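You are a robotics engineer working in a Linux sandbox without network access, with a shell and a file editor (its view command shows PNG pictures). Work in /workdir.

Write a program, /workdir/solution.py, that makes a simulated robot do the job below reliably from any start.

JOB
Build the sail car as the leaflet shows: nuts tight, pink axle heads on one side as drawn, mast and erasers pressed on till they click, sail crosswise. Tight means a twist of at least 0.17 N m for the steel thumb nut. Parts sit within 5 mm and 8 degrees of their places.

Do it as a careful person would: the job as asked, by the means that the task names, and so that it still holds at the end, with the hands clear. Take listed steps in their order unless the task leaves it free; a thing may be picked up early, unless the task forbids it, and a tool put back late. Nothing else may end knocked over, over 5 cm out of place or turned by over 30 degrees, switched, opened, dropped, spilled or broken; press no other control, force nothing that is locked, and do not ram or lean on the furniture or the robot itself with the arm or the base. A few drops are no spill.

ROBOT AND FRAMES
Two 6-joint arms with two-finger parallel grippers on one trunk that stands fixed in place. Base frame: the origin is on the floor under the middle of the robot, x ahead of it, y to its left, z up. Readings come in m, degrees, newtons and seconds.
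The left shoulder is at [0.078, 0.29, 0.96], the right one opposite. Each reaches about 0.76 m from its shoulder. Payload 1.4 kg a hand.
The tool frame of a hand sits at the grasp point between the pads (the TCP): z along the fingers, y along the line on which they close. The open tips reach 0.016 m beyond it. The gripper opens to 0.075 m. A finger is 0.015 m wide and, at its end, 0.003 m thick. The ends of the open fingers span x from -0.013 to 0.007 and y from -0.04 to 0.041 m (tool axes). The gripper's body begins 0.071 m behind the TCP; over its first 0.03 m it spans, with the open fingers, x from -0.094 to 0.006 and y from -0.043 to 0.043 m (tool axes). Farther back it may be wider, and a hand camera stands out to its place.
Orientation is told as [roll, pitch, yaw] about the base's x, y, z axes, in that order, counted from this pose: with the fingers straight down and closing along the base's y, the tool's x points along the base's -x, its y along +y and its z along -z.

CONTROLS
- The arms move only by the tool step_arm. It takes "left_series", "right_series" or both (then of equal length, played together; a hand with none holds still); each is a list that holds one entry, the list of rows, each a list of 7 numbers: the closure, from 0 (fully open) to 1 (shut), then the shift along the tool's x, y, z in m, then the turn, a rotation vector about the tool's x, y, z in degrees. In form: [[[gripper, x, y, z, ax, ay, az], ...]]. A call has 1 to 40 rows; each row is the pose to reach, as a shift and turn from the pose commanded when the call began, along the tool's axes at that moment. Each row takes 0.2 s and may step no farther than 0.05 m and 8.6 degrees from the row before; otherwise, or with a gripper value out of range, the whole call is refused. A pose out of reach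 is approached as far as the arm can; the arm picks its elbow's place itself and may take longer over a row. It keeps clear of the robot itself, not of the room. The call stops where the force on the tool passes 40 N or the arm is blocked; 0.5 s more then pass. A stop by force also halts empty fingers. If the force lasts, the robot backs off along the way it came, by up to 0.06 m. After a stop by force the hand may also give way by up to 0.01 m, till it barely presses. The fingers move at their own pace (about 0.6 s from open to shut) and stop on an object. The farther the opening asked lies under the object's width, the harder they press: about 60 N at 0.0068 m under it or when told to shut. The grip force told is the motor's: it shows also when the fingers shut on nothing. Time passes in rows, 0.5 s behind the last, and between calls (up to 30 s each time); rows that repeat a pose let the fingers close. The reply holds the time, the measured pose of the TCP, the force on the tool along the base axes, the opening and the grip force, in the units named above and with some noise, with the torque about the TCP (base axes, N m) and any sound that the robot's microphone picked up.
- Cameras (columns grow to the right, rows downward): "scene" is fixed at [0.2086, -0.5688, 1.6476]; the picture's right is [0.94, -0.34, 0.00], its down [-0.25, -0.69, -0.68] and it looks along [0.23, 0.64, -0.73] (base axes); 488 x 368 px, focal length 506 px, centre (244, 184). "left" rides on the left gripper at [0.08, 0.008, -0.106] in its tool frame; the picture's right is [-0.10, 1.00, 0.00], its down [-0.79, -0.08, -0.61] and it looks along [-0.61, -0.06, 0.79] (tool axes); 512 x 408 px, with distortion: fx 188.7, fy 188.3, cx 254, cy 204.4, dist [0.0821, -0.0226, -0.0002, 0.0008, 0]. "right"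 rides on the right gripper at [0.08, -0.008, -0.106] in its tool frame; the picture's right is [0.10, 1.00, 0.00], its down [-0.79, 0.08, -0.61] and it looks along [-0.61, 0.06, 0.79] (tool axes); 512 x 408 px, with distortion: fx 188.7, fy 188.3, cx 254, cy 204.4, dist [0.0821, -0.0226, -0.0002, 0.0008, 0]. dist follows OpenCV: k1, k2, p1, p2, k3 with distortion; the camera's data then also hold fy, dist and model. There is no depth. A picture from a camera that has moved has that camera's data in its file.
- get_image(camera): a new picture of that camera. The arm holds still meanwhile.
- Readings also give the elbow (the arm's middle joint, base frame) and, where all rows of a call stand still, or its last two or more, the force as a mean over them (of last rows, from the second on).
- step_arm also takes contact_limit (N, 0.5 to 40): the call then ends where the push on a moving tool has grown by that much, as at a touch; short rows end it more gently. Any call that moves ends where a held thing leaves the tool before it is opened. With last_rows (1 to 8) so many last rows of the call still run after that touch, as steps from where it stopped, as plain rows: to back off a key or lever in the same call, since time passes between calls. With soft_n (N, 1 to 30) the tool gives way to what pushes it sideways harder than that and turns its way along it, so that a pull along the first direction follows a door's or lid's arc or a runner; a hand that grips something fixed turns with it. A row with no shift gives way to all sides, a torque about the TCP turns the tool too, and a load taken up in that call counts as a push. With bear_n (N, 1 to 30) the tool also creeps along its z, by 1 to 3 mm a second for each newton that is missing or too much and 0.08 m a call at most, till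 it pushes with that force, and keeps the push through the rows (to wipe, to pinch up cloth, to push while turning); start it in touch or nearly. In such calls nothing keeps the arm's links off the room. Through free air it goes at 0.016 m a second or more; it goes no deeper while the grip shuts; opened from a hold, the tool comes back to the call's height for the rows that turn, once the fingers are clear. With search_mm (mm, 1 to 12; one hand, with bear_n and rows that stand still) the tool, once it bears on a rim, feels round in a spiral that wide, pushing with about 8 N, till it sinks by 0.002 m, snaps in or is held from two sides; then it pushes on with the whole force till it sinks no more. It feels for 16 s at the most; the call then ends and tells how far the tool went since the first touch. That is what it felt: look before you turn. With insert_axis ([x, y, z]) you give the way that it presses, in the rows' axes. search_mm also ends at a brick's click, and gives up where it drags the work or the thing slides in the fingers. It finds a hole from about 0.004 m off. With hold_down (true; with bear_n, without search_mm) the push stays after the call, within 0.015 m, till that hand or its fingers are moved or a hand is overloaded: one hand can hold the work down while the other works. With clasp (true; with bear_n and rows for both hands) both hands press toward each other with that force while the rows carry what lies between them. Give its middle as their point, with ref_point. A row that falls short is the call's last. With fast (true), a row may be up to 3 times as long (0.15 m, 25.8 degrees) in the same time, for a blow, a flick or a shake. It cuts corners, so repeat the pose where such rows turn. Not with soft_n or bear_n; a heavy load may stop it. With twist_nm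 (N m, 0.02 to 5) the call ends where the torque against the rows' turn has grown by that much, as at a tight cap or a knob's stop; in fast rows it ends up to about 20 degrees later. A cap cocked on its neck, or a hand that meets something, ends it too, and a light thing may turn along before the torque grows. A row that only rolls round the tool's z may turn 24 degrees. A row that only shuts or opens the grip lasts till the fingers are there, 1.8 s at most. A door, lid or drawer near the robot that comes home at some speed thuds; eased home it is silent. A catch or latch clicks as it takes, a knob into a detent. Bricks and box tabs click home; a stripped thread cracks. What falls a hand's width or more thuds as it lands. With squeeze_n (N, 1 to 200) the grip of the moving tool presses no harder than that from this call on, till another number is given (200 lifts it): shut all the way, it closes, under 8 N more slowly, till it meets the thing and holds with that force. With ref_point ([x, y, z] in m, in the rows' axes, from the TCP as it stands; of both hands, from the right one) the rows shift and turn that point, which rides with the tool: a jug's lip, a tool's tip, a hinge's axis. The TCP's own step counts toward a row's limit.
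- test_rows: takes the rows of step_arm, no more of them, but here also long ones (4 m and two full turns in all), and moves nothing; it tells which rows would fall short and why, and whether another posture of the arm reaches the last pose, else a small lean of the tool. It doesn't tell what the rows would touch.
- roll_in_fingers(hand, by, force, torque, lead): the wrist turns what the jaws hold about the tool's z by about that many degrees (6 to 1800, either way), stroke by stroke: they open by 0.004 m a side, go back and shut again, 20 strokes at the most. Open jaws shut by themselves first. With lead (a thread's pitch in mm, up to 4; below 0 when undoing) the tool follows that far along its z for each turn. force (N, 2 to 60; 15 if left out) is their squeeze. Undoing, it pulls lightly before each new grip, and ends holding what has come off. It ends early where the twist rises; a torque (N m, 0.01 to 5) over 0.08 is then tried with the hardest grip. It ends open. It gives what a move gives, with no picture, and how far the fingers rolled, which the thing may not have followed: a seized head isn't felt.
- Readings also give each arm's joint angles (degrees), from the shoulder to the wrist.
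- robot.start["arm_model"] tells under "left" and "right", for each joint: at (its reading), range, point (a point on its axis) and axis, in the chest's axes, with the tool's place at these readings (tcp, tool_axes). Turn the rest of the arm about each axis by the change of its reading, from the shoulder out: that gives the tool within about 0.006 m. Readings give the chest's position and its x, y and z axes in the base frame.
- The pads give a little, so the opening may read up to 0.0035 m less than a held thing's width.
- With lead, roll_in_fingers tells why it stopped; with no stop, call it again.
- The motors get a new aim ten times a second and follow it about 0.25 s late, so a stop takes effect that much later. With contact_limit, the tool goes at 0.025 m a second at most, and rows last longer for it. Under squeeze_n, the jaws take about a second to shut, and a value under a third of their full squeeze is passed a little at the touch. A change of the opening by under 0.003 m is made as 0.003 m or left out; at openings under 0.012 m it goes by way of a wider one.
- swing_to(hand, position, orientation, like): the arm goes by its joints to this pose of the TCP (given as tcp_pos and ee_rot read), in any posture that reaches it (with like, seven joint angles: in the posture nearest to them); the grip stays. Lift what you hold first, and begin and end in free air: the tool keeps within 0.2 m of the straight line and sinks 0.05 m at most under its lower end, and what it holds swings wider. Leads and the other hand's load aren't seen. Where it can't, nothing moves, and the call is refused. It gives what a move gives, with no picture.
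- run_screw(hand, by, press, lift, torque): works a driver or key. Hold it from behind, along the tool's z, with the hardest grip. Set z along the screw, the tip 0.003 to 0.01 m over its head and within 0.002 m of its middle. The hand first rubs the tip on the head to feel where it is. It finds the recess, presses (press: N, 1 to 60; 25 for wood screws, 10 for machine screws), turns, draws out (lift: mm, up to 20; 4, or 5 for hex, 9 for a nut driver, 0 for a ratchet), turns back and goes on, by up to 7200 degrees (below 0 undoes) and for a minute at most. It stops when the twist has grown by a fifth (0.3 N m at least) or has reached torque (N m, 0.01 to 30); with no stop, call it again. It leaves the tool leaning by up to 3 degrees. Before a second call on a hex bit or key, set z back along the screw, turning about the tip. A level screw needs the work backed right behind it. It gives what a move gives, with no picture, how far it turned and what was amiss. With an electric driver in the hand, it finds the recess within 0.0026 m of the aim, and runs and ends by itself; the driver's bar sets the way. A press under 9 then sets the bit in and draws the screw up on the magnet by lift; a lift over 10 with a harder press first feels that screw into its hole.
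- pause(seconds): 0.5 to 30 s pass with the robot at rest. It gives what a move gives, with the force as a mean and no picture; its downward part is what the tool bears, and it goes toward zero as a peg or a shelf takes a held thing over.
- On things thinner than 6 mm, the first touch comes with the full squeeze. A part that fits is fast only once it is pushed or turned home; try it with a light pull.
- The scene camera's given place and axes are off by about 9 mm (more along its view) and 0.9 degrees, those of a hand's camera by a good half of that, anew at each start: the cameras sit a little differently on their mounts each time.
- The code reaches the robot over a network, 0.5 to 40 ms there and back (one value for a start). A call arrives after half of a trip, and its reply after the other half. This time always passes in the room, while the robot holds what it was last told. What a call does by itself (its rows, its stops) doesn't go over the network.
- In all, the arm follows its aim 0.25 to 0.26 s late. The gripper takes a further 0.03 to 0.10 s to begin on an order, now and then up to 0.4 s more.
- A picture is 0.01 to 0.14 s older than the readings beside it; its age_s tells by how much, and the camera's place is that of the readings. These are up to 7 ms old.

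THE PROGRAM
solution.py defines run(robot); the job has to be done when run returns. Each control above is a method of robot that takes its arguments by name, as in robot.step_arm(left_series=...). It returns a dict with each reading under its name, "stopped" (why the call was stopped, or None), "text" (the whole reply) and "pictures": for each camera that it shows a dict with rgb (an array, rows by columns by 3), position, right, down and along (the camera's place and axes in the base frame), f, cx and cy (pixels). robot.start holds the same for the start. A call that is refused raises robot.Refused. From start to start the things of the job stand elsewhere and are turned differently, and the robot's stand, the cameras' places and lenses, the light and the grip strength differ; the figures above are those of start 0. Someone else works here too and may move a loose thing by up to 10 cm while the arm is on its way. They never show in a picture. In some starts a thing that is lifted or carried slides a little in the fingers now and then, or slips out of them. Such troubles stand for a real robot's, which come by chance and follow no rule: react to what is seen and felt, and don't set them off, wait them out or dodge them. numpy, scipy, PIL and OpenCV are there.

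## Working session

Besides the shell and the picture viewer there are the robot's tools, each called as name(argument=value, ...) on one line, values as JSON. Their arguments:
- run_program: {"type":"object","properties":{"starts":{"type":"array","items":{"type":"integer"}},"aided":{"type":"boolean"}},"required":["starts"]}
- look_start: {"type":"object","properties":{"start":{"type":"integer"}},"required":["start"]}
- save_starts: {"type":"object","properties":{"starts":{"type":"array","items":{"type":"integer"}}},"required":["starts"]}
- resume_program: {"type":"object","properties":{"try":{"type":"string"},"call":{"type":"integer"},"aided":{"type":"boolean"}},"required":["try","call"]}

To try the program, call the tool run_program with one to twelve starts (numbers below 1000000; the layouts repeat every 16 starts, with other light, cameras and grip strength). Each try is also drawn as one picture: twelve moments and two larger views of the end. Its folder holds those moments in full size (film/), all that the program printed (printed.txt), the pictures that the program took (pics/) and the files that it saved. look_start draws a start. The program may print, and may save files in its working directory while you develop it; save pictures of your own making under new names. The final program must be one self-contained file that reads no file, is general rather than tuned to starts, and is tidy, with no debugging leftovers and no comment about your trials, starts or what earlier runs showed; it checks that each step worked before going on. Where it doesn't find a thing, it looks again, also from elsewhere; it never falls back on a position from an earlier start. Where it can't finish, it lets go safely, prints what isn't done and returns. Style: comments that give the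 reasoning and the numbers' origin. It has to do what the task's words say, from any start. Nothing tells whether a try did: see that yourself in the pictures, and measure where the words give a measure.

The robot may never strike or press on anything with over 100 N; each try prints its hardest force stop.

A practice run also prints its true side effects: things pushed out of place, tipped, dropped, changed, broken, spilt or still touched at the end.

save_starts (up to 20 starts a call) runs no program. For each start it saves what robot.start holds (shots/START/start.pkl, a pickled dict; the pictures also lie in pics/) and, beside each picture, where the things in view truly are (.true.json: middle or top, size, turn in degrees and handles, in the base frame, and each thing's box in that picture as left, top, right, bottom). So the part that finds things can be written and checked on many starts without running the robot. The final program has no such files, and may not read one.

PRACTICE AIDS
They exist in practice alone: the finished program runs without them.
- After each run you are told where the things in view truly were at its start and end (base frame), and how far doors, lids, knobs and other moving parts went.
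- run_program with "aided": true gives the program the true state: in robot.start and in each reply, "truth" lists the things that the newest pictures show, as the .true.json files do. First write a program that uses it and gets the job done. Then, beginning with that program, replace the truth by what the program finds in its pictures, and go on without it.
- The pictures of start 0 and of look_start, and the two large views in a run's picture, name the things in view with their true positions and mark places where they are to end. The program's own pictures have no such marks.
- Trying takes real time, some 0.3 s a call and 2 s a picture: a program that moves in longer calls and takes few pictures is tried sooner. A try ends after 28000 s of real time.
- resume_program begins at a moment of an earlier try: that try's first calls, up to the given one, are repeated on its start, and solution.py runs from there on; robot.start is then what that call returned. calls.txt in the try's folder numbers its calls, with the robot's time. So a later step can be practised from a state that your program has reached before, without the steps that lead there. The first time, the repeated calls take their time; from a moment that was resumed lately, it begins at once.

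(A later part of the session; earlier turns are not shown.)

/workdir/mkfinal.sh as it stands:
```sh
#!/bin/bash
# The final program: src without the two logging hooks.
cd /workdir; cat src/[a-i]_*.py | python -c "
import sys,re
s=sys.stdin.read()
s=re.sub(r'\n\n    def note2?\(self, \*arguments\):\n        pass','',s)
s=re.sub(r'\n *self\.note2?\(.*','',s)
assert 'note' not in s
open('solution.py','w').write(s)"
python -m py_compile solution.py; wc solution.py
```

```bash
cd /workdir; ./mkfinal.sh; cmp solution.py bench/final027.py && echo same; cat src/g_see.py
```

```text
  2678  19002 144529 solution.py
same


# ---------------------------------------------------------------------------------------------
# Finding the board, the hands and the parts.
# ---------------------------------------------------------------------------------------------

SEEN = 0.42     # a thing counts as seen where this share of its edges is found; chance gives up to 0.35


def hues(rgb):
    tones = tone(rgb)
    return (tones - tones.mean(-1, keepdims=True)).astype(np.float32)


class Seeing(Moving):

    def shoot(self, arm):
        view = View(self.robot.get_image(camera=arm.name)['pictures'][arm.name])
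        arm.reads(view.T @ inv(arm.given_mount))
        view.T, view.arm = arm.T @ arm.mount, arm
        return view

    def find_board(self, views):
        """Lays the pictures flat on the board's level and slides the kit's plan over them. Returns its pose."""
        cell = 5.0
        floor = np.dstack(np.broadcast_arrays(np.arange(100, 900, cell)[:, None], np.arange(-700, 800, cell), BOARD_HEIGHT))
        flat = np.zeros(floor.shape, np.float32)
        for view in views:
            px = view.project(floor)
            colours = hues(view.sample(px, view.rgb).clip(0, 255)) - np.median(hues(view.rgb[::4, ::4]), axis=(0, 1))
            flat += np.clip(colours, -0.3, 0.3) * view.inside(px)[..., None]
        xs, ys = np.arange(-250, 251, cell), np.arange(-450, 451, cell)
        eye, points = 5000 * Z, np.dstack(np.broadcast_arrays(xs[:, None], ys, 0.0)).reshape(-1, 3)
        plan = hues(render(self.standing([self.shelf]), eye, unit(points - eye))[1]).reshape(len(xs), len(ys), 3)
        near = ((np.abs(xs) < 185)[:, None] & (np.abs(ys) < 390))
        plan = (plan - plan[near].mean(0)) * near[..., None]
        best = (-np.inf,)
        for yaw in range(-30, 31, 3):
            turned_plan = cv2.warpAffine(plan, cv2.getRotationMatrix2D((len(ys) // 2, len(xs) // 2), yaw, 1), plan.shape[1::-1])
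            _, score, _, (j, i) = cv2.minMaxLoc(cv2.matchTemplate(flat, turned_plan, cv2.TM_CCORR))
            best = max(best, (score, i, j, yaw))
        _, i, j, yaw = best
        return pose(floor[i + len(xs) // 2, j + len(ys) // 2], spin(2, yaw))

    def survey(self):
        """Finds the board, each camera's mount and the first true place of each hand."""
        starts = {name: View(picture) for name, picture in self.robot.start['pictures'].items()}
        evidence = list(starts.values())
        for arm in self.arms:
            self.anchor(arm)
        for arm in self.arms:
            views, calibrated = [starts[arm.name]], False
            for x, y, distance in ((-90, 70, 290), (-20, 130, 340), (-60, 0, 380), (0, 200, 300)):
                if not self.left.flaws.fixes:
                    board = self.find_board(evidence)
                    for each in self.arms:
                        each.flaws.chest = inv(board) @ each.chest
                        each.refresh()
                try:
                    self.watch(arm, [(x, arm.side * y, 0)], distance, room=50)
                except NoWay:
                    continue
                view = self.shoot(arm)
                views.append(view)
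                evidence.append(copy.copy(view))
                evidence[-1].T = arm.read @ arm.mount
                calibrated = calibrated or arm.calibrate(views)
                view.T = arm.T @ arm.mount
                if calibrated and self.study({arm: view})[arm]:
                    self.hunt_all(view)
                    self.park(arm)
                    break
            else:
                raise Trouble('the %s hand finds no kit board' % arm.name)

    def study(self, views, doubts=None, again=False):
        """
        Fits the hands' views and the things in `doubts` (thing: covariance), and the hands learn where they are.
        Tells for each arm and thing how much of it was seen; 0 if too little, and then it stays as it was.
        again: the views have just been studied. Of many guesses one often does better by chance, by up to 0.2.
        """
        loose, riders, doubts = {}, {}, doubts or {}
        for arm, view in views.items():
            loose[view] = arm.T, 2 * arm.flaws.doubt(arm.q)
            riders.update({thing: view for thing in arm.hand + [arm.load] * bool(arm.load)})
        holders = {arm.load: arm for arm in self.arms}
        for thing, doubt in doubts.items():
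            loose[thing] = holders[thing].T @ pose(10 * Z) if thing in holders else pose(thing.centre), doubt
        things = self.standing(doubts) + [t for t in doubts if t not in holders] + self.left.things + self.right.things
        marks = [self.board, self.chassis] + [p for p in self.parts if p.stored and p not in doubts]
        fit = Fit(list(views.values()), things, marks + list(doubts), loose, riders)
        shares = {thing: fit.share([thing]) for thing in doubts}
        shares.update({arm: fit.share(marks, view) for arm, view in views.items()})
        seen = {key: share * (share > max(SEEN, self.shares[key] + 0.2 if again else 0)) for key, share in shares.items()}
        for arm, view in views.items():
            if seen[arm]:
                self.balance(view, things)
        for thing in doubts:
            tint = self.tint(views.values(), things, thing)
            if not seen[thing] or tint < 0.3:
                # With too few edges, its colours may still show that it is where it was taken to be.
                rider = riders.get(thing)
                thing.T = (rider.T @ inv(fit.homes[rider]) if rider else np.eye(4)) @ fit.homes[thing]
                seen[thing] = SEEN * (not again and self.tint(views.values(), things, thing) > (0.55 if thing.fitted else 0.7))
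            elif thing in holders:
                holders[thing].hold = inv(holders[thing].palm.T) @ thing.T
        self.note(fit, views, marks, doubts, seen)
        for part in marks[2:]:
            if fit.weights([part]).sum() > 15 and fit.share([part]) < 0.25 < fit.share(marks) - 0.3:
                if self.tint(views.values(), things, part) < 0.4:
                    part.lose()
        for arm, view in views.items():
            if seen[arm]:
                arm.flaws.learn(arm.q, view.T @ inv(arm.mount), fit.doubt(view))
        for arm in self.arms:
            arm.refresh()
        self.views, self.shares = views, shares
        return seen

    def colours(self, view, things, px):
        """At these pixels: the picture's tones, the model's tones, and the number of the thing that the model shows."""
        _, colour, owner = render(things, view.T[:3, 3], view.rays(px))
        return tone(view.rgb[px[:, 1], px[:, 0]]), tone(colour), owner

    def balance(self, view, things):
        """Takes the brightness and the colour cast of the light and the camera from the board's bare top."""
        found, wanted, _ = self.colours(view, things, np.mgrid[:view.size[0]:16, :view.size[1]:16].reshape(2, -1).T)
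        bare = np.abs(wanted - tone(np.array(SLATE[0]))).max(1) < 0.01
        if bare.sum() > 30:
            view.arm.cast = np.median((found - wanted)[bare], axis=0)

    def tint(self, views, things, part):
        """
        Which share of a part's pixels is nearer to its hue than to that of what lies behind, and not darker
        than a shadow could make it. 0.5 where that tells nothing.
        """
        votes = []
        for view in views:
            px = view.project(apply(part.T, part.wire))
            px = px[view.inside(px, -200)]
            edge_on = part is self.sail is view.arm.load
            if len(px) and part.solids[0].paint is not STEEL and not edge_on:
                grid = np.linspace(*np.clip([px.min(0), px.max(0)], 0, view.size - 1), 30).astype(int)
                px = np.unique(np.dstack(np.meshgrid(*grid.T)).reshape(-1, 2), axis=0)
                found, wanted, owner = self.colours(view, things, px)
                behind = self.colours(view, [thing for thing in things if thing is not part], px)[1]
                steps = np.array([found - view.arm.cast - wanted, found - view.arm.cast - behind, wanted - behind])
                near, far, apart = np.linalg.norm(steps - steps.mean(2, keepdims=True), axis=2)
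                votes += list(((near < far) & (steps[0].mean(1) > -0.8))[(owner == things.index(part)) & (apart > 0.12)])
        return (sum(votes) + 3) / (len(votes) + 6)

    def note(self, *arguments):
        pass

    def look(self, arms, doubts=None):
        return self.study({arm: self.shoot(arm) for arm in arms}, doubts)

    def scan(self, arms, part, likely, possible, mates=None):
        """Looks at a part, first within the `likely` covariance, and then for a better fit within the `possible` one."""
        seen = self.look(arms, {part: likely, **(mates or {})})
        if seen[part] < 0.75:
            for arm, view in self.views.items():
                view.T = arm.T @ arm.mount
            seen[part] = self.study(self.views, {part: possible}, again=True)[part] or seen[part]
        return seen

    def watch(self, arm, points, distance, across=None, room=22, depth=14):
        """
        Takes a hand to where its camera sees the points from about that distance: from high up, or, given
        directions `across`, as squarely across them as it can. The points may lie so deep in what is to be seen.
        """
        points = np.array(points, float)
        # The fingers fill the lower half of the picture, so the points are put into the upper one.
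        sights = unit([(x, y, 1) for x in (-0.45, 0, 0.45) for y in (-0.65, -0.35)])
        turns = np.array([spin(2, yaw) @ spin(0, roll) @ spin(1, -pitch) @ DOWN for yaw in range(-150, 151, 15)
                          for pitch in range(-10, 71, 10) for roll in (-20, 0, 20)])
        poses = np.tile(np.eye(4), (len(turns), len(sights), 1, 1))
        lines = np.einsum('tij,sj->tsi', turns @ arm.mount[:3, :3], sights)
        poses[..., :3, :3] = turns[:, None]
        poses[..., :3, 3] = points.mean(0) - distance * lines - (turns @ arm.mount[:3, 3])[:, None]
        cost, q = arm.unease(poses)
        cost += np.abs(q - arm.q) @ [1, 1, 1, 0.5, 0.5, 0.5] / 100 + 2 * np.abs(sights[:, 0])
        cost += 3 * (1 + lines[..., 2]) if across is None else sum(8 * (lines @ unit(d)) ** 2 for d in across)
        cost += 30 * np.maximum(lines[..., 2] + 0.4, 0)       # looking down, it has the board in view as well
        cost[poses[..., 2, 3] < room + TIP] = np.inf
        for i in np.argsort(cost, axis=None)[:400]:
            i = np.unravel_index(i, cost.shape)
            eye = (poses[i] @ arm.mount)[:3, 3]
            if cost[i] == np.inf:
                break
            if self.room(arm, q[i], room) < room:
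                continue
            far = render(self.standing() + self.other(arm).things + arm.show(q[i], poses[i]), eye, unit(points - eye))[0]
            arm.show()
            if (far > np.linalg.norm(points - eye, axis=1) - depth).all():
                try:
                    return self.travel(arm, poses[i])
                except NoWay:
                    pass
        raise NoWay('no place from which the %s hand sees it' % arm.name)

    def floor(self, points):
        """The height of the flat top under the points on which a part could lie: the car's, the board's or the table's."""
        return np.where((np.abs(points[..., :2]) <= (80, 28)).all(-1), DECK_TOP if self.deck.fitted else CHASSIS_TOP, ground(points))

    def strays(self, view):
        """The view without the edges that the model accounts for, and the points where the others lie on a flat top."""
        things, eye = self.everything(), view.T[:3, 3]
        known = np.zeros(view.size[::-1], np.uint8)
        known[tuple(np.rint(view.project(edges_of(view, things, things, 1.5).points)).astype(int).T[::-1])] = 1
        unknown = 1 - cv2.dilate(known, cv2.getStructuringElement(cv2.MORPH_ELLIPSE, (5, 5))).reshape(-1, 1)
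        rest = copy.copy(view)
        rest.known_slopes = {blur: view.slopes(blur) * unknown for blur in (1.2, 2.5)}
        steep = np.linalg.norm(rest.slopes(1.2), axis=1).reshape(known.shape)[::2, ::2] > 0.15
        rays = view.rays(2 * np.argwhere(steep)[:, ::-1])
        far = np.minimum(render(things, eye, rays)[0], 1e4)
        points = eye + far[:, None] * rays
        return rest, points[(np.abs(points[:, 2] - self.floor(points)) < 0.5) & (far < 450)]

    def lies(self, part, view, spot):
        """Ways for the part to lie near a spot, each as (how well the picture agrees, pose, whether it is level)."""
        ways = [(spin(2, yaw) @ rest[:3, :3], None, 0) for rest in part.rests
                for yaw in ([0] if part.round and abs(rest[2, 2]) > 0.99 else range(0, 360, 15 if part.reach > 20 else 30))]
        # It may also hang from the board's edge down onto the table.
        for outward, edge in ((X, 150), (-X, 150), (Y, 350), (-Y, 350)):
            if abs(spot @ outward - edge) < 2 * part.reach:
                ways += [(turn(np.degrees(np.arcsin(-TABLE_TOP / span / part.reach)) * np.cross(Z, outward)) @ R, outward, edge)
                         for R, _, tilted in ways if not tilted and max(abs(R[2, 2]), abs(R[:, 2] @ outward)) > 0.8
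                         for span in ((1.3, 0.96, 0.76) if abs(R[2, 2]) > 0.8 else (1.5,))]
        steps, found = np.linspace(-1, 1, 21) * (10 + 0.5 * part.reach), []
        for R, outward, edge in ways:
            spots = spot + np.array([(x, y, 0) for x in steps for y in steps])
            wire = (part.wire - part.middle) @ R.T
            spots[:, 2] = (TABLE_TOP if edge else self.floor(spots)) - wire[:, 2].min()
            sunk = (self.floor(spots[:, None] + wire) - wire[:, 2]).max(1) - spots[:, 2]
            spots = spots[(sunk < 3) & (spots @ outward < edge + 0.75 * part.reach if edge else True)]
            if len(spots):
                part.T = pose(spots[np.linalg.norm(spots - spot, axis=1).argmin()] - R @ part.middle, R)
                edges = edges_of(view, [self.board, self.table, self.chassis, part] + [self.deck] * self.deck.fitted,
                                 [part], 2.5 + part.reach / 20)
                if len(edges) > 12:
                    scores = edges.agreement(view.project(edges.points - part.centre + spots[:, None]),
                                             1.2 if part.reach < 30 else 2.5)
                    found.append((scores.max(), shifted(part.T, spots[scores.argmax()] - part.centre), not edge))
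        return found

    def hunt(self, view, part):
        """Looks for a part among the stray edges of a view and at its last place, and tells whether it is found."""
        (rest, points), eye, last, found = self.strays(view), view.T[:3, 3], part.T, []
        points = points[::1 + len(points) // 1500]
        points = points + (eye - points) * part.rests[0][2, 3] / (eye[2] - points[:, 2:])
        near = np.linalg.norm(points[:, None] - points, axis=2) < part.reach
        best = 0.62, last, None       # the best of many tries has to be better than a single one
        for _ in range(8):
            if len(points) and near.sum(1).max() > 8:
                group = near[near.sum(1).argmax()].copy()
                found += sorted(self.lies(part, rest, points[group].mean(0)), key=lambda way: -way[0])[:3]
                near[:, group] = False
        found = sorted(found, key=lambda way: -way[0])[:7] + [(1, part.store, True)] * (part.store is not None)
        for score, T, level in found + [(1, last, False)]:
            part.T, things = T, self.everything() + [part]
            if T is last or score > 0.2 and clearance([part], self.standing(), 1) > -5:
                doubt = LEVEL + spread(1, 1, 0, 0, 0, 6) if level else TILTED
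                fit = Fit([view], things, [part], {part: (pose(part.centre), doubt)}, {})
                edges = edges_of(rest, things, [part])
                fresh = edges.agreement(view.project(edges.points)[None], 1.2)[0] if len(edges) else 0
                share, far_off = fit.share([part]), (np.abs(part.centre[:2]) > (200, 390)).any()
                merit = 0.7 * share + 0.5 * min(fresh, share + 0.1) + min(self.tint([view], things, part) - 0.5, 0.1)
                merit -= 0.03 * (not level) + 0.1 * far_off
                self.note2(part, score, level, share, merit, fresh)
                if merit > best[0]:
                    best = merit, part.T, 2 * fit.doubt(part) + 0.1 * doubt
        part.T, part.known = best[1], best[2] is not None
        if part.known:
            part.doubt, part.merit = best[2], best[0] * (np.linalg.norm(part.centre - eye) < 230)
        return part.known

    def hunt_all(self, view):
        """Steel goes last: its edges may have any colour, so another part could pass for it."""
        missed = set()
        for part in sorted(self.parts, key=lambda part: part.name == 'nut'):
            if not part.known and part.name not in missed and not self.hunt(view, part):
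                missed.add(part.name)

    def peer(self, point, distance):
        """Looks at a point with the nearer free hand, and for all parts that are missing."""
        for arm in sorted(self.arms, key=lambda arm: np.linalg.norm(apply(arm.flaws.base, ROOT * [1, arm.side, 1]) - point)):
            if not arm.load:
                try:
                    self.park(self.other(arm))
                    self.watch(arm, [point], distance)
                except NoWay:
                    continue
                if self.look([arm])[arm]:
                    return self.hunt_all(self.views[arm])

    def seek(self, part):
        """
        Looks from one place after the other, beginning near the part's last one, and then from close by.
        A poor likeness, such as a drawing on the leaflet gives, will only do in the second round.
        """
        spots = [np.array([x, y, 0.0]) for x in (-140, 0, 130) for y in (-270, -90, 90, 270)]
        for n, spot in enumerate([None] + 2 * sorted(spots, key=lambda spot: np.linalg.norm(spot - part.centre))):
            if spot is not None:
                self.peer(spot, 250 + self.random.uniform(-40, 40))
            if part.known and part.merit < 0.8:
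                part.lose()
                self.peer(part.centre, 160)
            if part.known and part.merit > (0.72 if n <= len(spots) else 0):
                part.merit = 1
                return
            part.lose()
        raise Trouble('the %s is nowhere to be seen' % part.name)

    def note2(self, *arguments):
        pass
```

```bash
cd /workdir; cat src/h_handle.py
```

```text
# ---------------------------------------------------------------------------------------------
# Choosing grasps, picking parts up, and bringing them to their places.
# ---------------------------------------------------------------------------------------------

PLAY = 4.0          # the least gap between an opened finger and the part, in mm
# The corners of the fingertips; then those of the fingers' heels, the body, the motor and the camera.
TIP_CORNERS = np.array([(x, y, TIP) for x in (7.2, -5.2) for y in (-1, 1)])
BULK = np.array([(x, y, -64) for x in (-96, 7) for y in (-47, 47)] + [(-55, 0, -44), (-80, 0, -150), (-44, 36, -150),
                (-44, -36, -150), (-80, 0, -240), (-5, 0, -240), (66, 25, -95), (66, -25, -95), (95, 25, -115),
                (95, -25, -115), (112, 0, -142)])


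def backed_off(T, length):
    """Tool poses drawn back from a grasp: halfway between upward and back along the fingers, between the pads."""
    up = unit(Z - T[..., :3, 1] * T[..., 2:3, 1])
    T = T.copy()
    T[..., :3, 3] += length * unit(up - T[..., :3, 2])
    return T


def crowding(fingers, bulk):
    """The cost of these gaps: the fingertips are placed to about 1 mm, the rest of the hand to about 5."""
    cost = (np.maximum(3.5 - fingers, 0) / 1.5) ** 2 + (np.maximum(20 - bulk, 0) / 7) ** 2
    return np.where((fingers > 0.8) & (bulk > 7), cost, np.inf)


class Stay:
    """
    All the ways for an arm to hold a part through some poses; at the last it presses along `way` and opens.
    extra: a cost on top. reserved: things that stand for the room that the other arm is going to need.
    skew: the pads close so many degrees askew, from farther out, and turn the part square to them.
    """

    def __init__(self, arm, part, poses, way=None, extra=0.0, reserved=(), skew=0):
        self.arm, self.part, self.task, self.skew = arm, part, (poses, way, extra, reserved), skew
        self.places = np.array([turned(T, skew * Z, apply(T, part.middle)) for T in poses])[:, None] @ part.likes
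        self.openings = part.widths + 2 * PLAY + abs(skew) / 3
        tools = self.places[:, :, None] @ part.grasps
        self.tools = np.concatenate([tools, backed_off(tools[-1:], 35)])
        unease, self.q = arm.unease(self.tools)
        tips = np.einsum('...ij,...pj->...pi', tools[-1, ..., :3, :3], TIP_CORNERS * np.c_[
            np.ones(len(part.widths)), self.openings / 2 + 2.4, np.ones(len(part.widths))][:, None])
        tips, bulk = tips + tools[-1, ..., None, :3, 3], BULK @ tools[-1, ..., :3, :3].swapaxes(-1, -2) + tools[-1, ..., None, :3, 3]
        self.ease = unease.max(0) + extra
        if way is not None:
            # The wrist is the softest: the part is best pressed along a line that passes near it. A click takes
            # about 18 N, which an arm that gives more than 8 mm a newton can hardly bring up.
            wrists = tools[-1, ..., :3, :] @ [-ASIDE, 0, -HAND, 1]
            self.ease += (np.linalg.norm(np.cross(wrists - poses[-1][:3, 3], way), axis=-1) / 60) ** 2
            self.ease += (2 * np.maximum(arm.give(self.q[-2], way, poses[-1][:3, 3]) - 8, 0)) ** 2
        self.cost = self.ease + crowding(*[(p[..., 2] - ground(p)).min(-1) for p in (tips, bulk)])
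        self.checked = np.zeros(self.cost.shape, bool)

    def check(self, like, g, things):
        """Replaces the cost of one way, which so far knows of the ground alone, by its true one."""
        if not self.checked[like, g]:
            (poses, way, _, reserved), arm, bulk = self.task, self.arm, 20
            things = [*things, *reserved]
            # The fingers must also have room to close: a holder's rim or the part's neighbour may lie between them.
            arm.show(self.q[-2, like, g], self.tools[-2, like, g], self.part.widths[g])
            fingers = clearance(arm.fingers, things, 3.5)
            for T, q in list(zip(self.tools[:, like, g], self.q[:, like, g]))[::-1]:
                if crowding(fingers, bulk) < np.inf:
                    arm.show(q, T, self.openings[g])
                    fingers = clearance(arm.fingers, things, fingers)
                    bulk = clearance([arm.palm] + arm.links, things, bulk)
            cost = max(self.cost[like, g], self.ease[like, g] + crowding(fingers, bulk))
            if way is not None and reserved and cost < np.inf:
                # To press, the arm is aimed well beyond its place, and that aim too has to keep off the other arm.
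                q, at = self.q[-2, like, g], apply(inv(self.tools[-2, like, g]), poses[-1][:3, 3])
                arm.show(q + arm.strain(q, 20 * way, at))
                cost += ((APART - clearance(arm.body, reserved, APART)) / 5) ** 2
            # Poses close to a crowded one are likely to be crowded too, and are put back in the queue.
            close = np.abs(self.tools[-1, ..., :3, :] - self.tools[-1, like, g, :3]) @ [1, 1, 1, 0.02]
            self.cost[(close.sum(-1) < 1.0) & ~self.checked] += 0.25 * min(cost - self.cost[like, g], 2)
            self.cost[like, g], self.checked[like, g] = cost, True


def outlook(stays):
    """The least that each grasp can cost the left and the right arm in any of the stays; half its own cost included."""
    never = [np.full(len(stays[0].part.costs), np.inf)]
    return np.array([np.min(never + [stay.cost.min(0) + stay.part.costs / 2 for stay in stays if stay.arm.side == side], 0)
                     for side in (1, -1)])


def in_lanes(points):
    """Whether points lie where the fingers work on the wheels, the axles and the hub erasers."""
    x, y = np.abs(points[..., 0]), points[..., 1]
    return (np.abs(x - AXLE_X) < 32) & (y > -150) & (y < 250)


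class Plan:
    """An arm, a grasp, and the part's poses (of those that look the same) where it is taken and put."""

    def __init__(self, source, goal, s, d, g, cost):
        self.arm, self.part, self.cost = source.arm, source.part, cost
        self.like, self.places = self.part.likes[s], goal.places[:, d]
        self.grasp, self.width, self.skew = self.part.grasps[g], self.part.widths[g], source.skew

    def tool(self):
        """The tool's pose for taking the part where it is now."""
        return turned(self.part.T @ self.grasp, self.skew * Z, self.part.centre)


class Handling(Seeing):

    def suits(self, arm, part, g):
        """Whether the part keeps clear of the hand that holds it, but for the pads."""
        if (arm.side, g) not in part.roomy:
            arm.show(PARKED, part.T @ part.grasps[g], part.widths[g] + 2)
            part.roomy[arm.side, g] = clearance([part], arm.fingers, 1) > 0 and clearance([part], [arm.palm], 6) >= 6
        return part.roomy[arm.side, g]

    def stays(self, part, poses, way=None, extra=0.0):
        return [Stay(arm, part, poses, way, extra) for arm in self.arms]

    def lying(self, part, T, reserved=()):
        """The stays of a part that lies in this pose. Only the mast's eraser is light, short and loose enough to be taken askew."""
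        skews = (0, -26, 26) if part is self.cap and T is part.T else (0,)
        return [Stay(arm, part, [shifted(T, part.way_out * Z), T], None, abs(skew) / 5, reserved, skew)
                for arm in self.arms for skew in skews]

    def match(self, sources, goals, patience=120):
        """The best plan from one of the sources to one of the goals, or None. Without sources, each goal is its own."""
        part, best, count = goals[0].part, None, 0
        pairs = [(a, b) for b in goals for a in sources or [b] if a.arm is b.arm]
        own = [part.costs.astype(float) for _ in pairs]
        while count < patience:
            totals = np.array([a.cost.min(0) + b.cost.min(0) + c for (a, b), c in zip(pairs, own)])
            n, g = np.unravel_index(totals.argmin(), totals.shape)
            if totals[n, g] + 0.3 + count / 50 >= (best.cost if best else np.inf):
                break
            (a, b), arm = pairs[n], pairs[n][0].arm
            if not self.suits(arm, part, g):
                own[n][g] = np.inf
                continue
            s, d, other = a.cost[:, g].argmin(), b.cost[:, g].argmin(), self.other(arm)
            things = self.standing([part]) + (other.show() if other.load else other.show(PARKED))
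            b.check(d, g, things)
            if b.cost[d, g] < np.inf:
                a.check(s, g, things)
            cost, count = a.cost[s, g] + b.cost[d, g] + own[n][g], count + 1
            if cost < (best.cost if best else np.inf):
                best = Plan(a, b, s, d, g, cost)
        for arm in self.arms:
            arm.show()
        return best

    def as_held(self, arm, tasks):
        """The best plan for one of the stays' tasks with the load as it lies in the hand, or None."""
        held = copy.copy(arm.load)
        held.grasps, held.widths, held.costs = inv(arm.hold)[None], np.array([arm.width]), np.zeros(1)
        held.roomy = {(arm.side, 0): True}
        return tasks and self.match(None, [Stay(arm, held, *task) for task in tasks])

    def free_places(self, part):
        """Poses in which the part could lie on the board, away from the other things and from the car's lanes."""
        points = np.vstack([apply(thing.T, thing.wire) for thing in self.standing([part, self.shelf])])
        obstacles = cKDTree(points[points[:, 2] > 1, :2])
        grid = np.array([(x, y, 0.0) for x in range(-130, 131, 10) for y in range(-330, 331, 10)])
        for rest in part.rests + part.leans:
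            for yaw in [0] if part.round and abs(rest[2, 2]) > 0.99 else range(0, 360, 30):
                T = pose(R=spin(2, yaw)) @ rest
                T = shifted(T, -apply(T, part.middle) * [1, 1, 0])
                outline = (grid[:, None] + apply(T, part.wire[::1 + len(part.wire) // 30]))[..., :2]
                room = obstacles.query(outline, distance_upper_bound=35)[0].min(1)
                cost = (np.maximum(32 - room, 0) / 10) ** 2 + np.linalg.norm(grid - part.centre, axis=1) / 200
                cost += 4 * in_lanes(outline).any(1)
                cost[(room < 10) | (np.abs(outline) > (145, 345)).any((1, 2))] = np.inf
                for _ in range(3):
                    if cost.min() < np.inf:
                        yield cost.min(), shifted(T, grid[cost.argmin()])
                        cost[np.linalg.norm(grid - grid[cost.argmin()], axis=1) < 120] = np.inf

    def detour(self, part, goals, worth=np.inf, later=()):
        """
        A plan that lays the part down where it can be taken better for its goal, also with the `later` things
        there. None if no such plan costs less than `worth`.
        """
        sources, (costs, places) = self.lying(part, part.T), zip(*self.free_places(part))
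        if not self.match(None, sources, 400):
            return None
        rests = np.array([outlook(self.lying(part, T)) for T in places])
        direct = (rests + outlook(goals)).min((1, 2))
        # A place that doesn't lead to the goal may still lead to another one that does.
        onward = np.array([20 + min((costs + direct + (rests + rest).min((1, 2))).min(), 80 + 20 * self.random.random())
                           for rest in rests])
        least = costs + (rests + outlook(sources)).min((1, 2)) + np.minimum(direct, onward)
        best = worth, None
        for i in np.argsort(least)[:25]:
            if least[i] + 1 < best[0]:
                rest = self.lying(part, places[i], later)
                first = self.match(sources, rest, 40)
                second = first and self.match(rest, goals, 40)
                if first:
                    best = min(best, (costs[i] + first.cost + (second.cost if second else onward[i] + 10), first),
                               key=lambda way: way[0])
        return best[1]

    def opening_at(self, arm, T, width, part):
        """The opening, up to 9 mm a side more than the part needs, that is least likely to touch it or its neighbours."""
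        q, risks = arm.flaws.joints(T), []
        openings = np.minimum(width + 2 * np.linspace(PLAY, 9, 5), FULL_GAP)
        for opening in openings:
            arm.show(q, T, opening)
            gaps = [(opening - width) / 2] * 2 + [clearance(arm.fingers, [thing], 9) for thing in self.standing([part])]
            risks.append(np.exp(-np.array(gaps) / 1.5).sum())
        arm.show()
        return float(openings[np.argmin(risks)])

    def take(self, plan):
        """Goes to the part, looks at it once more from close by, and grips it."""
        arm, part = plan.arm, plan.part
        part.T = part.T @ plan.like
        self.park(self.other(arm))
        arm.opening = opening = self.opening_at(arm, plan.tool(), plan.width + abs(plan.skew) / 3, part)
        self.travel(arm, backed_off(plan.tool(), 35))
        if not self.scan([arm], part, part.doubt, 9 * part.doubt if part.fitted else part.doubt + ASTRAY)[part] and not part.fast:
            part.lose()
            self.hunt_all(self.views[arm])
            raise Trouble('the %s is no longer where it was' % part.name)
        T = plan.tool()
        self.glide(arm, backed_off(T, 14))
        self.home_in(arm, backed_off(T, 14), TIP * Z, 1.5)
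        part.stored = False
        for back in (0, 1.5, 3):
            if back:
                # The pads have met something wider, such as the part's holder; so they try again a little higher.
                self.grip(arm, opening)
            self.glide(arm, backed_off(T, back + 0.5), 9)
            self.home_in(arm, backed_off(T, back), TIP * Z, 1.0, tries=4)
            with contextlib.suppress(Slip):     # as they slip off the holder onto the part
                self.grip(arm, 0, part.squeeze)
            if arm.gap - plan.width < part.excess:
                break
        if not -5 < arm.gap - plan.width < part.excess:
            self.let_go(arm, plan.width, part)
            part.merit = part.fitted
            raise Trouble('the %s is not between the pads' % part.name)
        part.squash(arm.gap / plan.width)
        # The pads centre the part and square it up; the other errors stay in the hold.
        arm.load, arm.hold, arm.width = part, inv(plan.grasp @ nudge(offset(T, arm.T) * [1, 0, 1, 0, 1, 0])), plan.width

    def carry(self, plan):
        """Takes the part to the first of the plan's places."""
        self.take(plan)
        plan.part.fitted = False
        self.glide(plan.arm, shifted(plan.arm.T, plan.part.way_out * Z), 12, free=False)
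        self.travel(plan.arm, self.tool_for(plan.arm, plan.places[0]))

    def bring(self, part, goals, mates):
        """
        Carries a part to one of the goals, and looks at it and its mates there. Where no good grasp serves, or
        it has slid too far in the fingers, it is first laid down otherwise.
        """
        for arm in self.arms:
            if arm.load not in (None, part):
                self.put_down(arm)
        for _ in range(6):
            arm = self.holder(part)
            if arm:
                plan = self.as_held(arm, [goal.task for goal in goals if goal.arm is arm])
                if not plan:
                    self.put_down(arm)
                    continue
                self.travel(arm, self.tool_for(arm, plan.places[0]))
            else:
                self.seek(part)
                plan = self.match(self.lying(part, part.T), goals)
                ideal = min((goal.cost.min(0) + part.costs).min() for goal in goals)
                # Each further grasp may fail, so a detour has to gain much.
                detour = (not plan or plan.cost > ideal + 12) and self.detour(part, goals, plan.cost - 8 if plan else np.inf)
                if detour:
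                    self.go_round(detour)
                    continue
                if not plan:
                    break
                self.carry(plan)
            self.check_hold(plan.arm, mates, witness=part is self.sail)
            slide = offset(plan.grasp, inv(plan.arm.hold))
            if np.linalg.norm(slide[:3]) < 3.5 and np.linalg.norm(slide[3:]) < 6:
                return plan
        if not self.holder(part):
            part.lose()     # it may not lie as it seemed to
        raise NoWay('no way to take the %s to its place' % part.name)

    def go_round(self, plan):
        """Lays the part down at the plan's place."""
        self.carry(plan)
        self.check_hold(plan.arm)
        self.lay(plan.arm, plan.places[-1])

    def put_down(self, arm):
        """Lays the load down as it is held. If the fingers stand out below it, it is let go that much higher."""
        part = arm.load
        places = list(self.free_places(part))
        for short in (0, 3, 7, 15):
            plan = self.as_held(arm, [([shifted(T, (part.way_out + short) * Z), shifted(T, short * Z)], None, cost)
                                      for cost, T in places])
            if plan:
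                self.travel(arm, self.tool_for(arm, plan.places[0]))
                return self.lay(arm, shifted(plan.places[-1], -short * Z), short)
        raise NoWay('no place to put the %s down' % part.name)

    def lay(self, arm, place, short=0):
        """Sets the load on the board, or so many mm short of it, and looks how it has come to lie."""
        part = arm.load
        self.glide(arm, self.tool_for(arm, shifted(place, (short + 4) * Z)), 9)
        self.glide(arm, self.tool_for(arm, shifted(place, (short - 1.5) * Z)), 5, free=False)
        self.let_go(arm)
        part.T, part.doubt = place, LEVEL
        if not self.look([arm], {part: TILTED + spread(2, 2, 0, 0, 0, 0)})[part]:
            part.lose()

    def check_hold(self, arm, mates=None, witness=False):
        """
        Looks how the part lies in the hand, and where the things are that it is to meet (thing: covariance).
        The hand's own camera hardly sees a slide along its view, sees the sail edge on, and the fingers may
        shade the part; so where there is doubt the other hand looks too, from the side.
        """
        part, other = arm.load, self.other(arm)
        if arm.gap < arm.width - 6:
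            raise Trouble('the %s has slipped out of the fingers' % part.name)
        before = arm.hold
        seen = self.scan([arm], part, SNUG, SLIPPED, mates)[part]
        slide = np.linalg.norm(offset(inv(before), inv(arm.hold))[:3])
        if witness or not seen or slide > 2.5:
            for distance in () if other.load else (220, 260, 300):
                with contextlib.suppress(NoWay):
                    self.watch(other, [part.centre], distance, [part.centre - (arm.T @ arm.mount)[:3, 3]], 22, arm.width / 2 + 9)
                    break
            self.scan(self.arms, part, 4 * SNUG + slide ** 2 * spread(1, 0, 1, 0, 0, 0), SLIPPED, mates)
            self.park(other)

    def tool_for(self, arm, place):
        return place @ inv(arm.hold)

    def relax(self, arm):
        """Takes the strain out of the soft joints, so that the hand stays where it is when it lets go."""
        if np.abs(arm.q + arm.droop - arm.aim).max() > 0.7:
            self.send({arm: arm.paced([arm.aim, arm.q + arm.droop], 15)})

    def let_go(self, arm, width=None, part=None):
        part, width = part or arm.load, width or arm.width
        self.relax(arm)
        arm.load, arm.engaged = None, False
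        part.squash(1)
        self.grip(arm, self.opening_at(arm, arm.T, width, part))
        self.glide(arm, backed_off(arm.T, 35), 12)

    def recover(self, afresh):
        """After a trouble, gets both hands into free air. A load stays in the hand, unless it is to be taken afresh."""
        for arm in self.arms:
            part = arm.load
            if part and (arm.engaged or arm.gap < arm.width - 6):
                slipped = arm.gap < arm.width - 6
                self.let_go(arm)
                part.doubt = TILTED
                if slipped or not self.scan([arm], part, TILTED, ASTRAY)[part]:
                    part.lose()
            elif part:
                self.relax(arm)
                self.scan([arm], part, SNUG, SLIPPED)
            elif self.room(arm, arm.q, 6, alone=True) < 6:
                self.relax(arm)
                if arm.opening < arm.gap:
                    self.grip(arm, min(arm.gap + 2 * PLAY, FULL_GAP))
                self.glide(arm, backed_off(arm.T, 35), 12)
        for arm in self.arms:
            self.park(arm)
        for arm in self.arms:
            if arm.load and afresh:
                self.put_down(arm)
                self.park(arm)
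```

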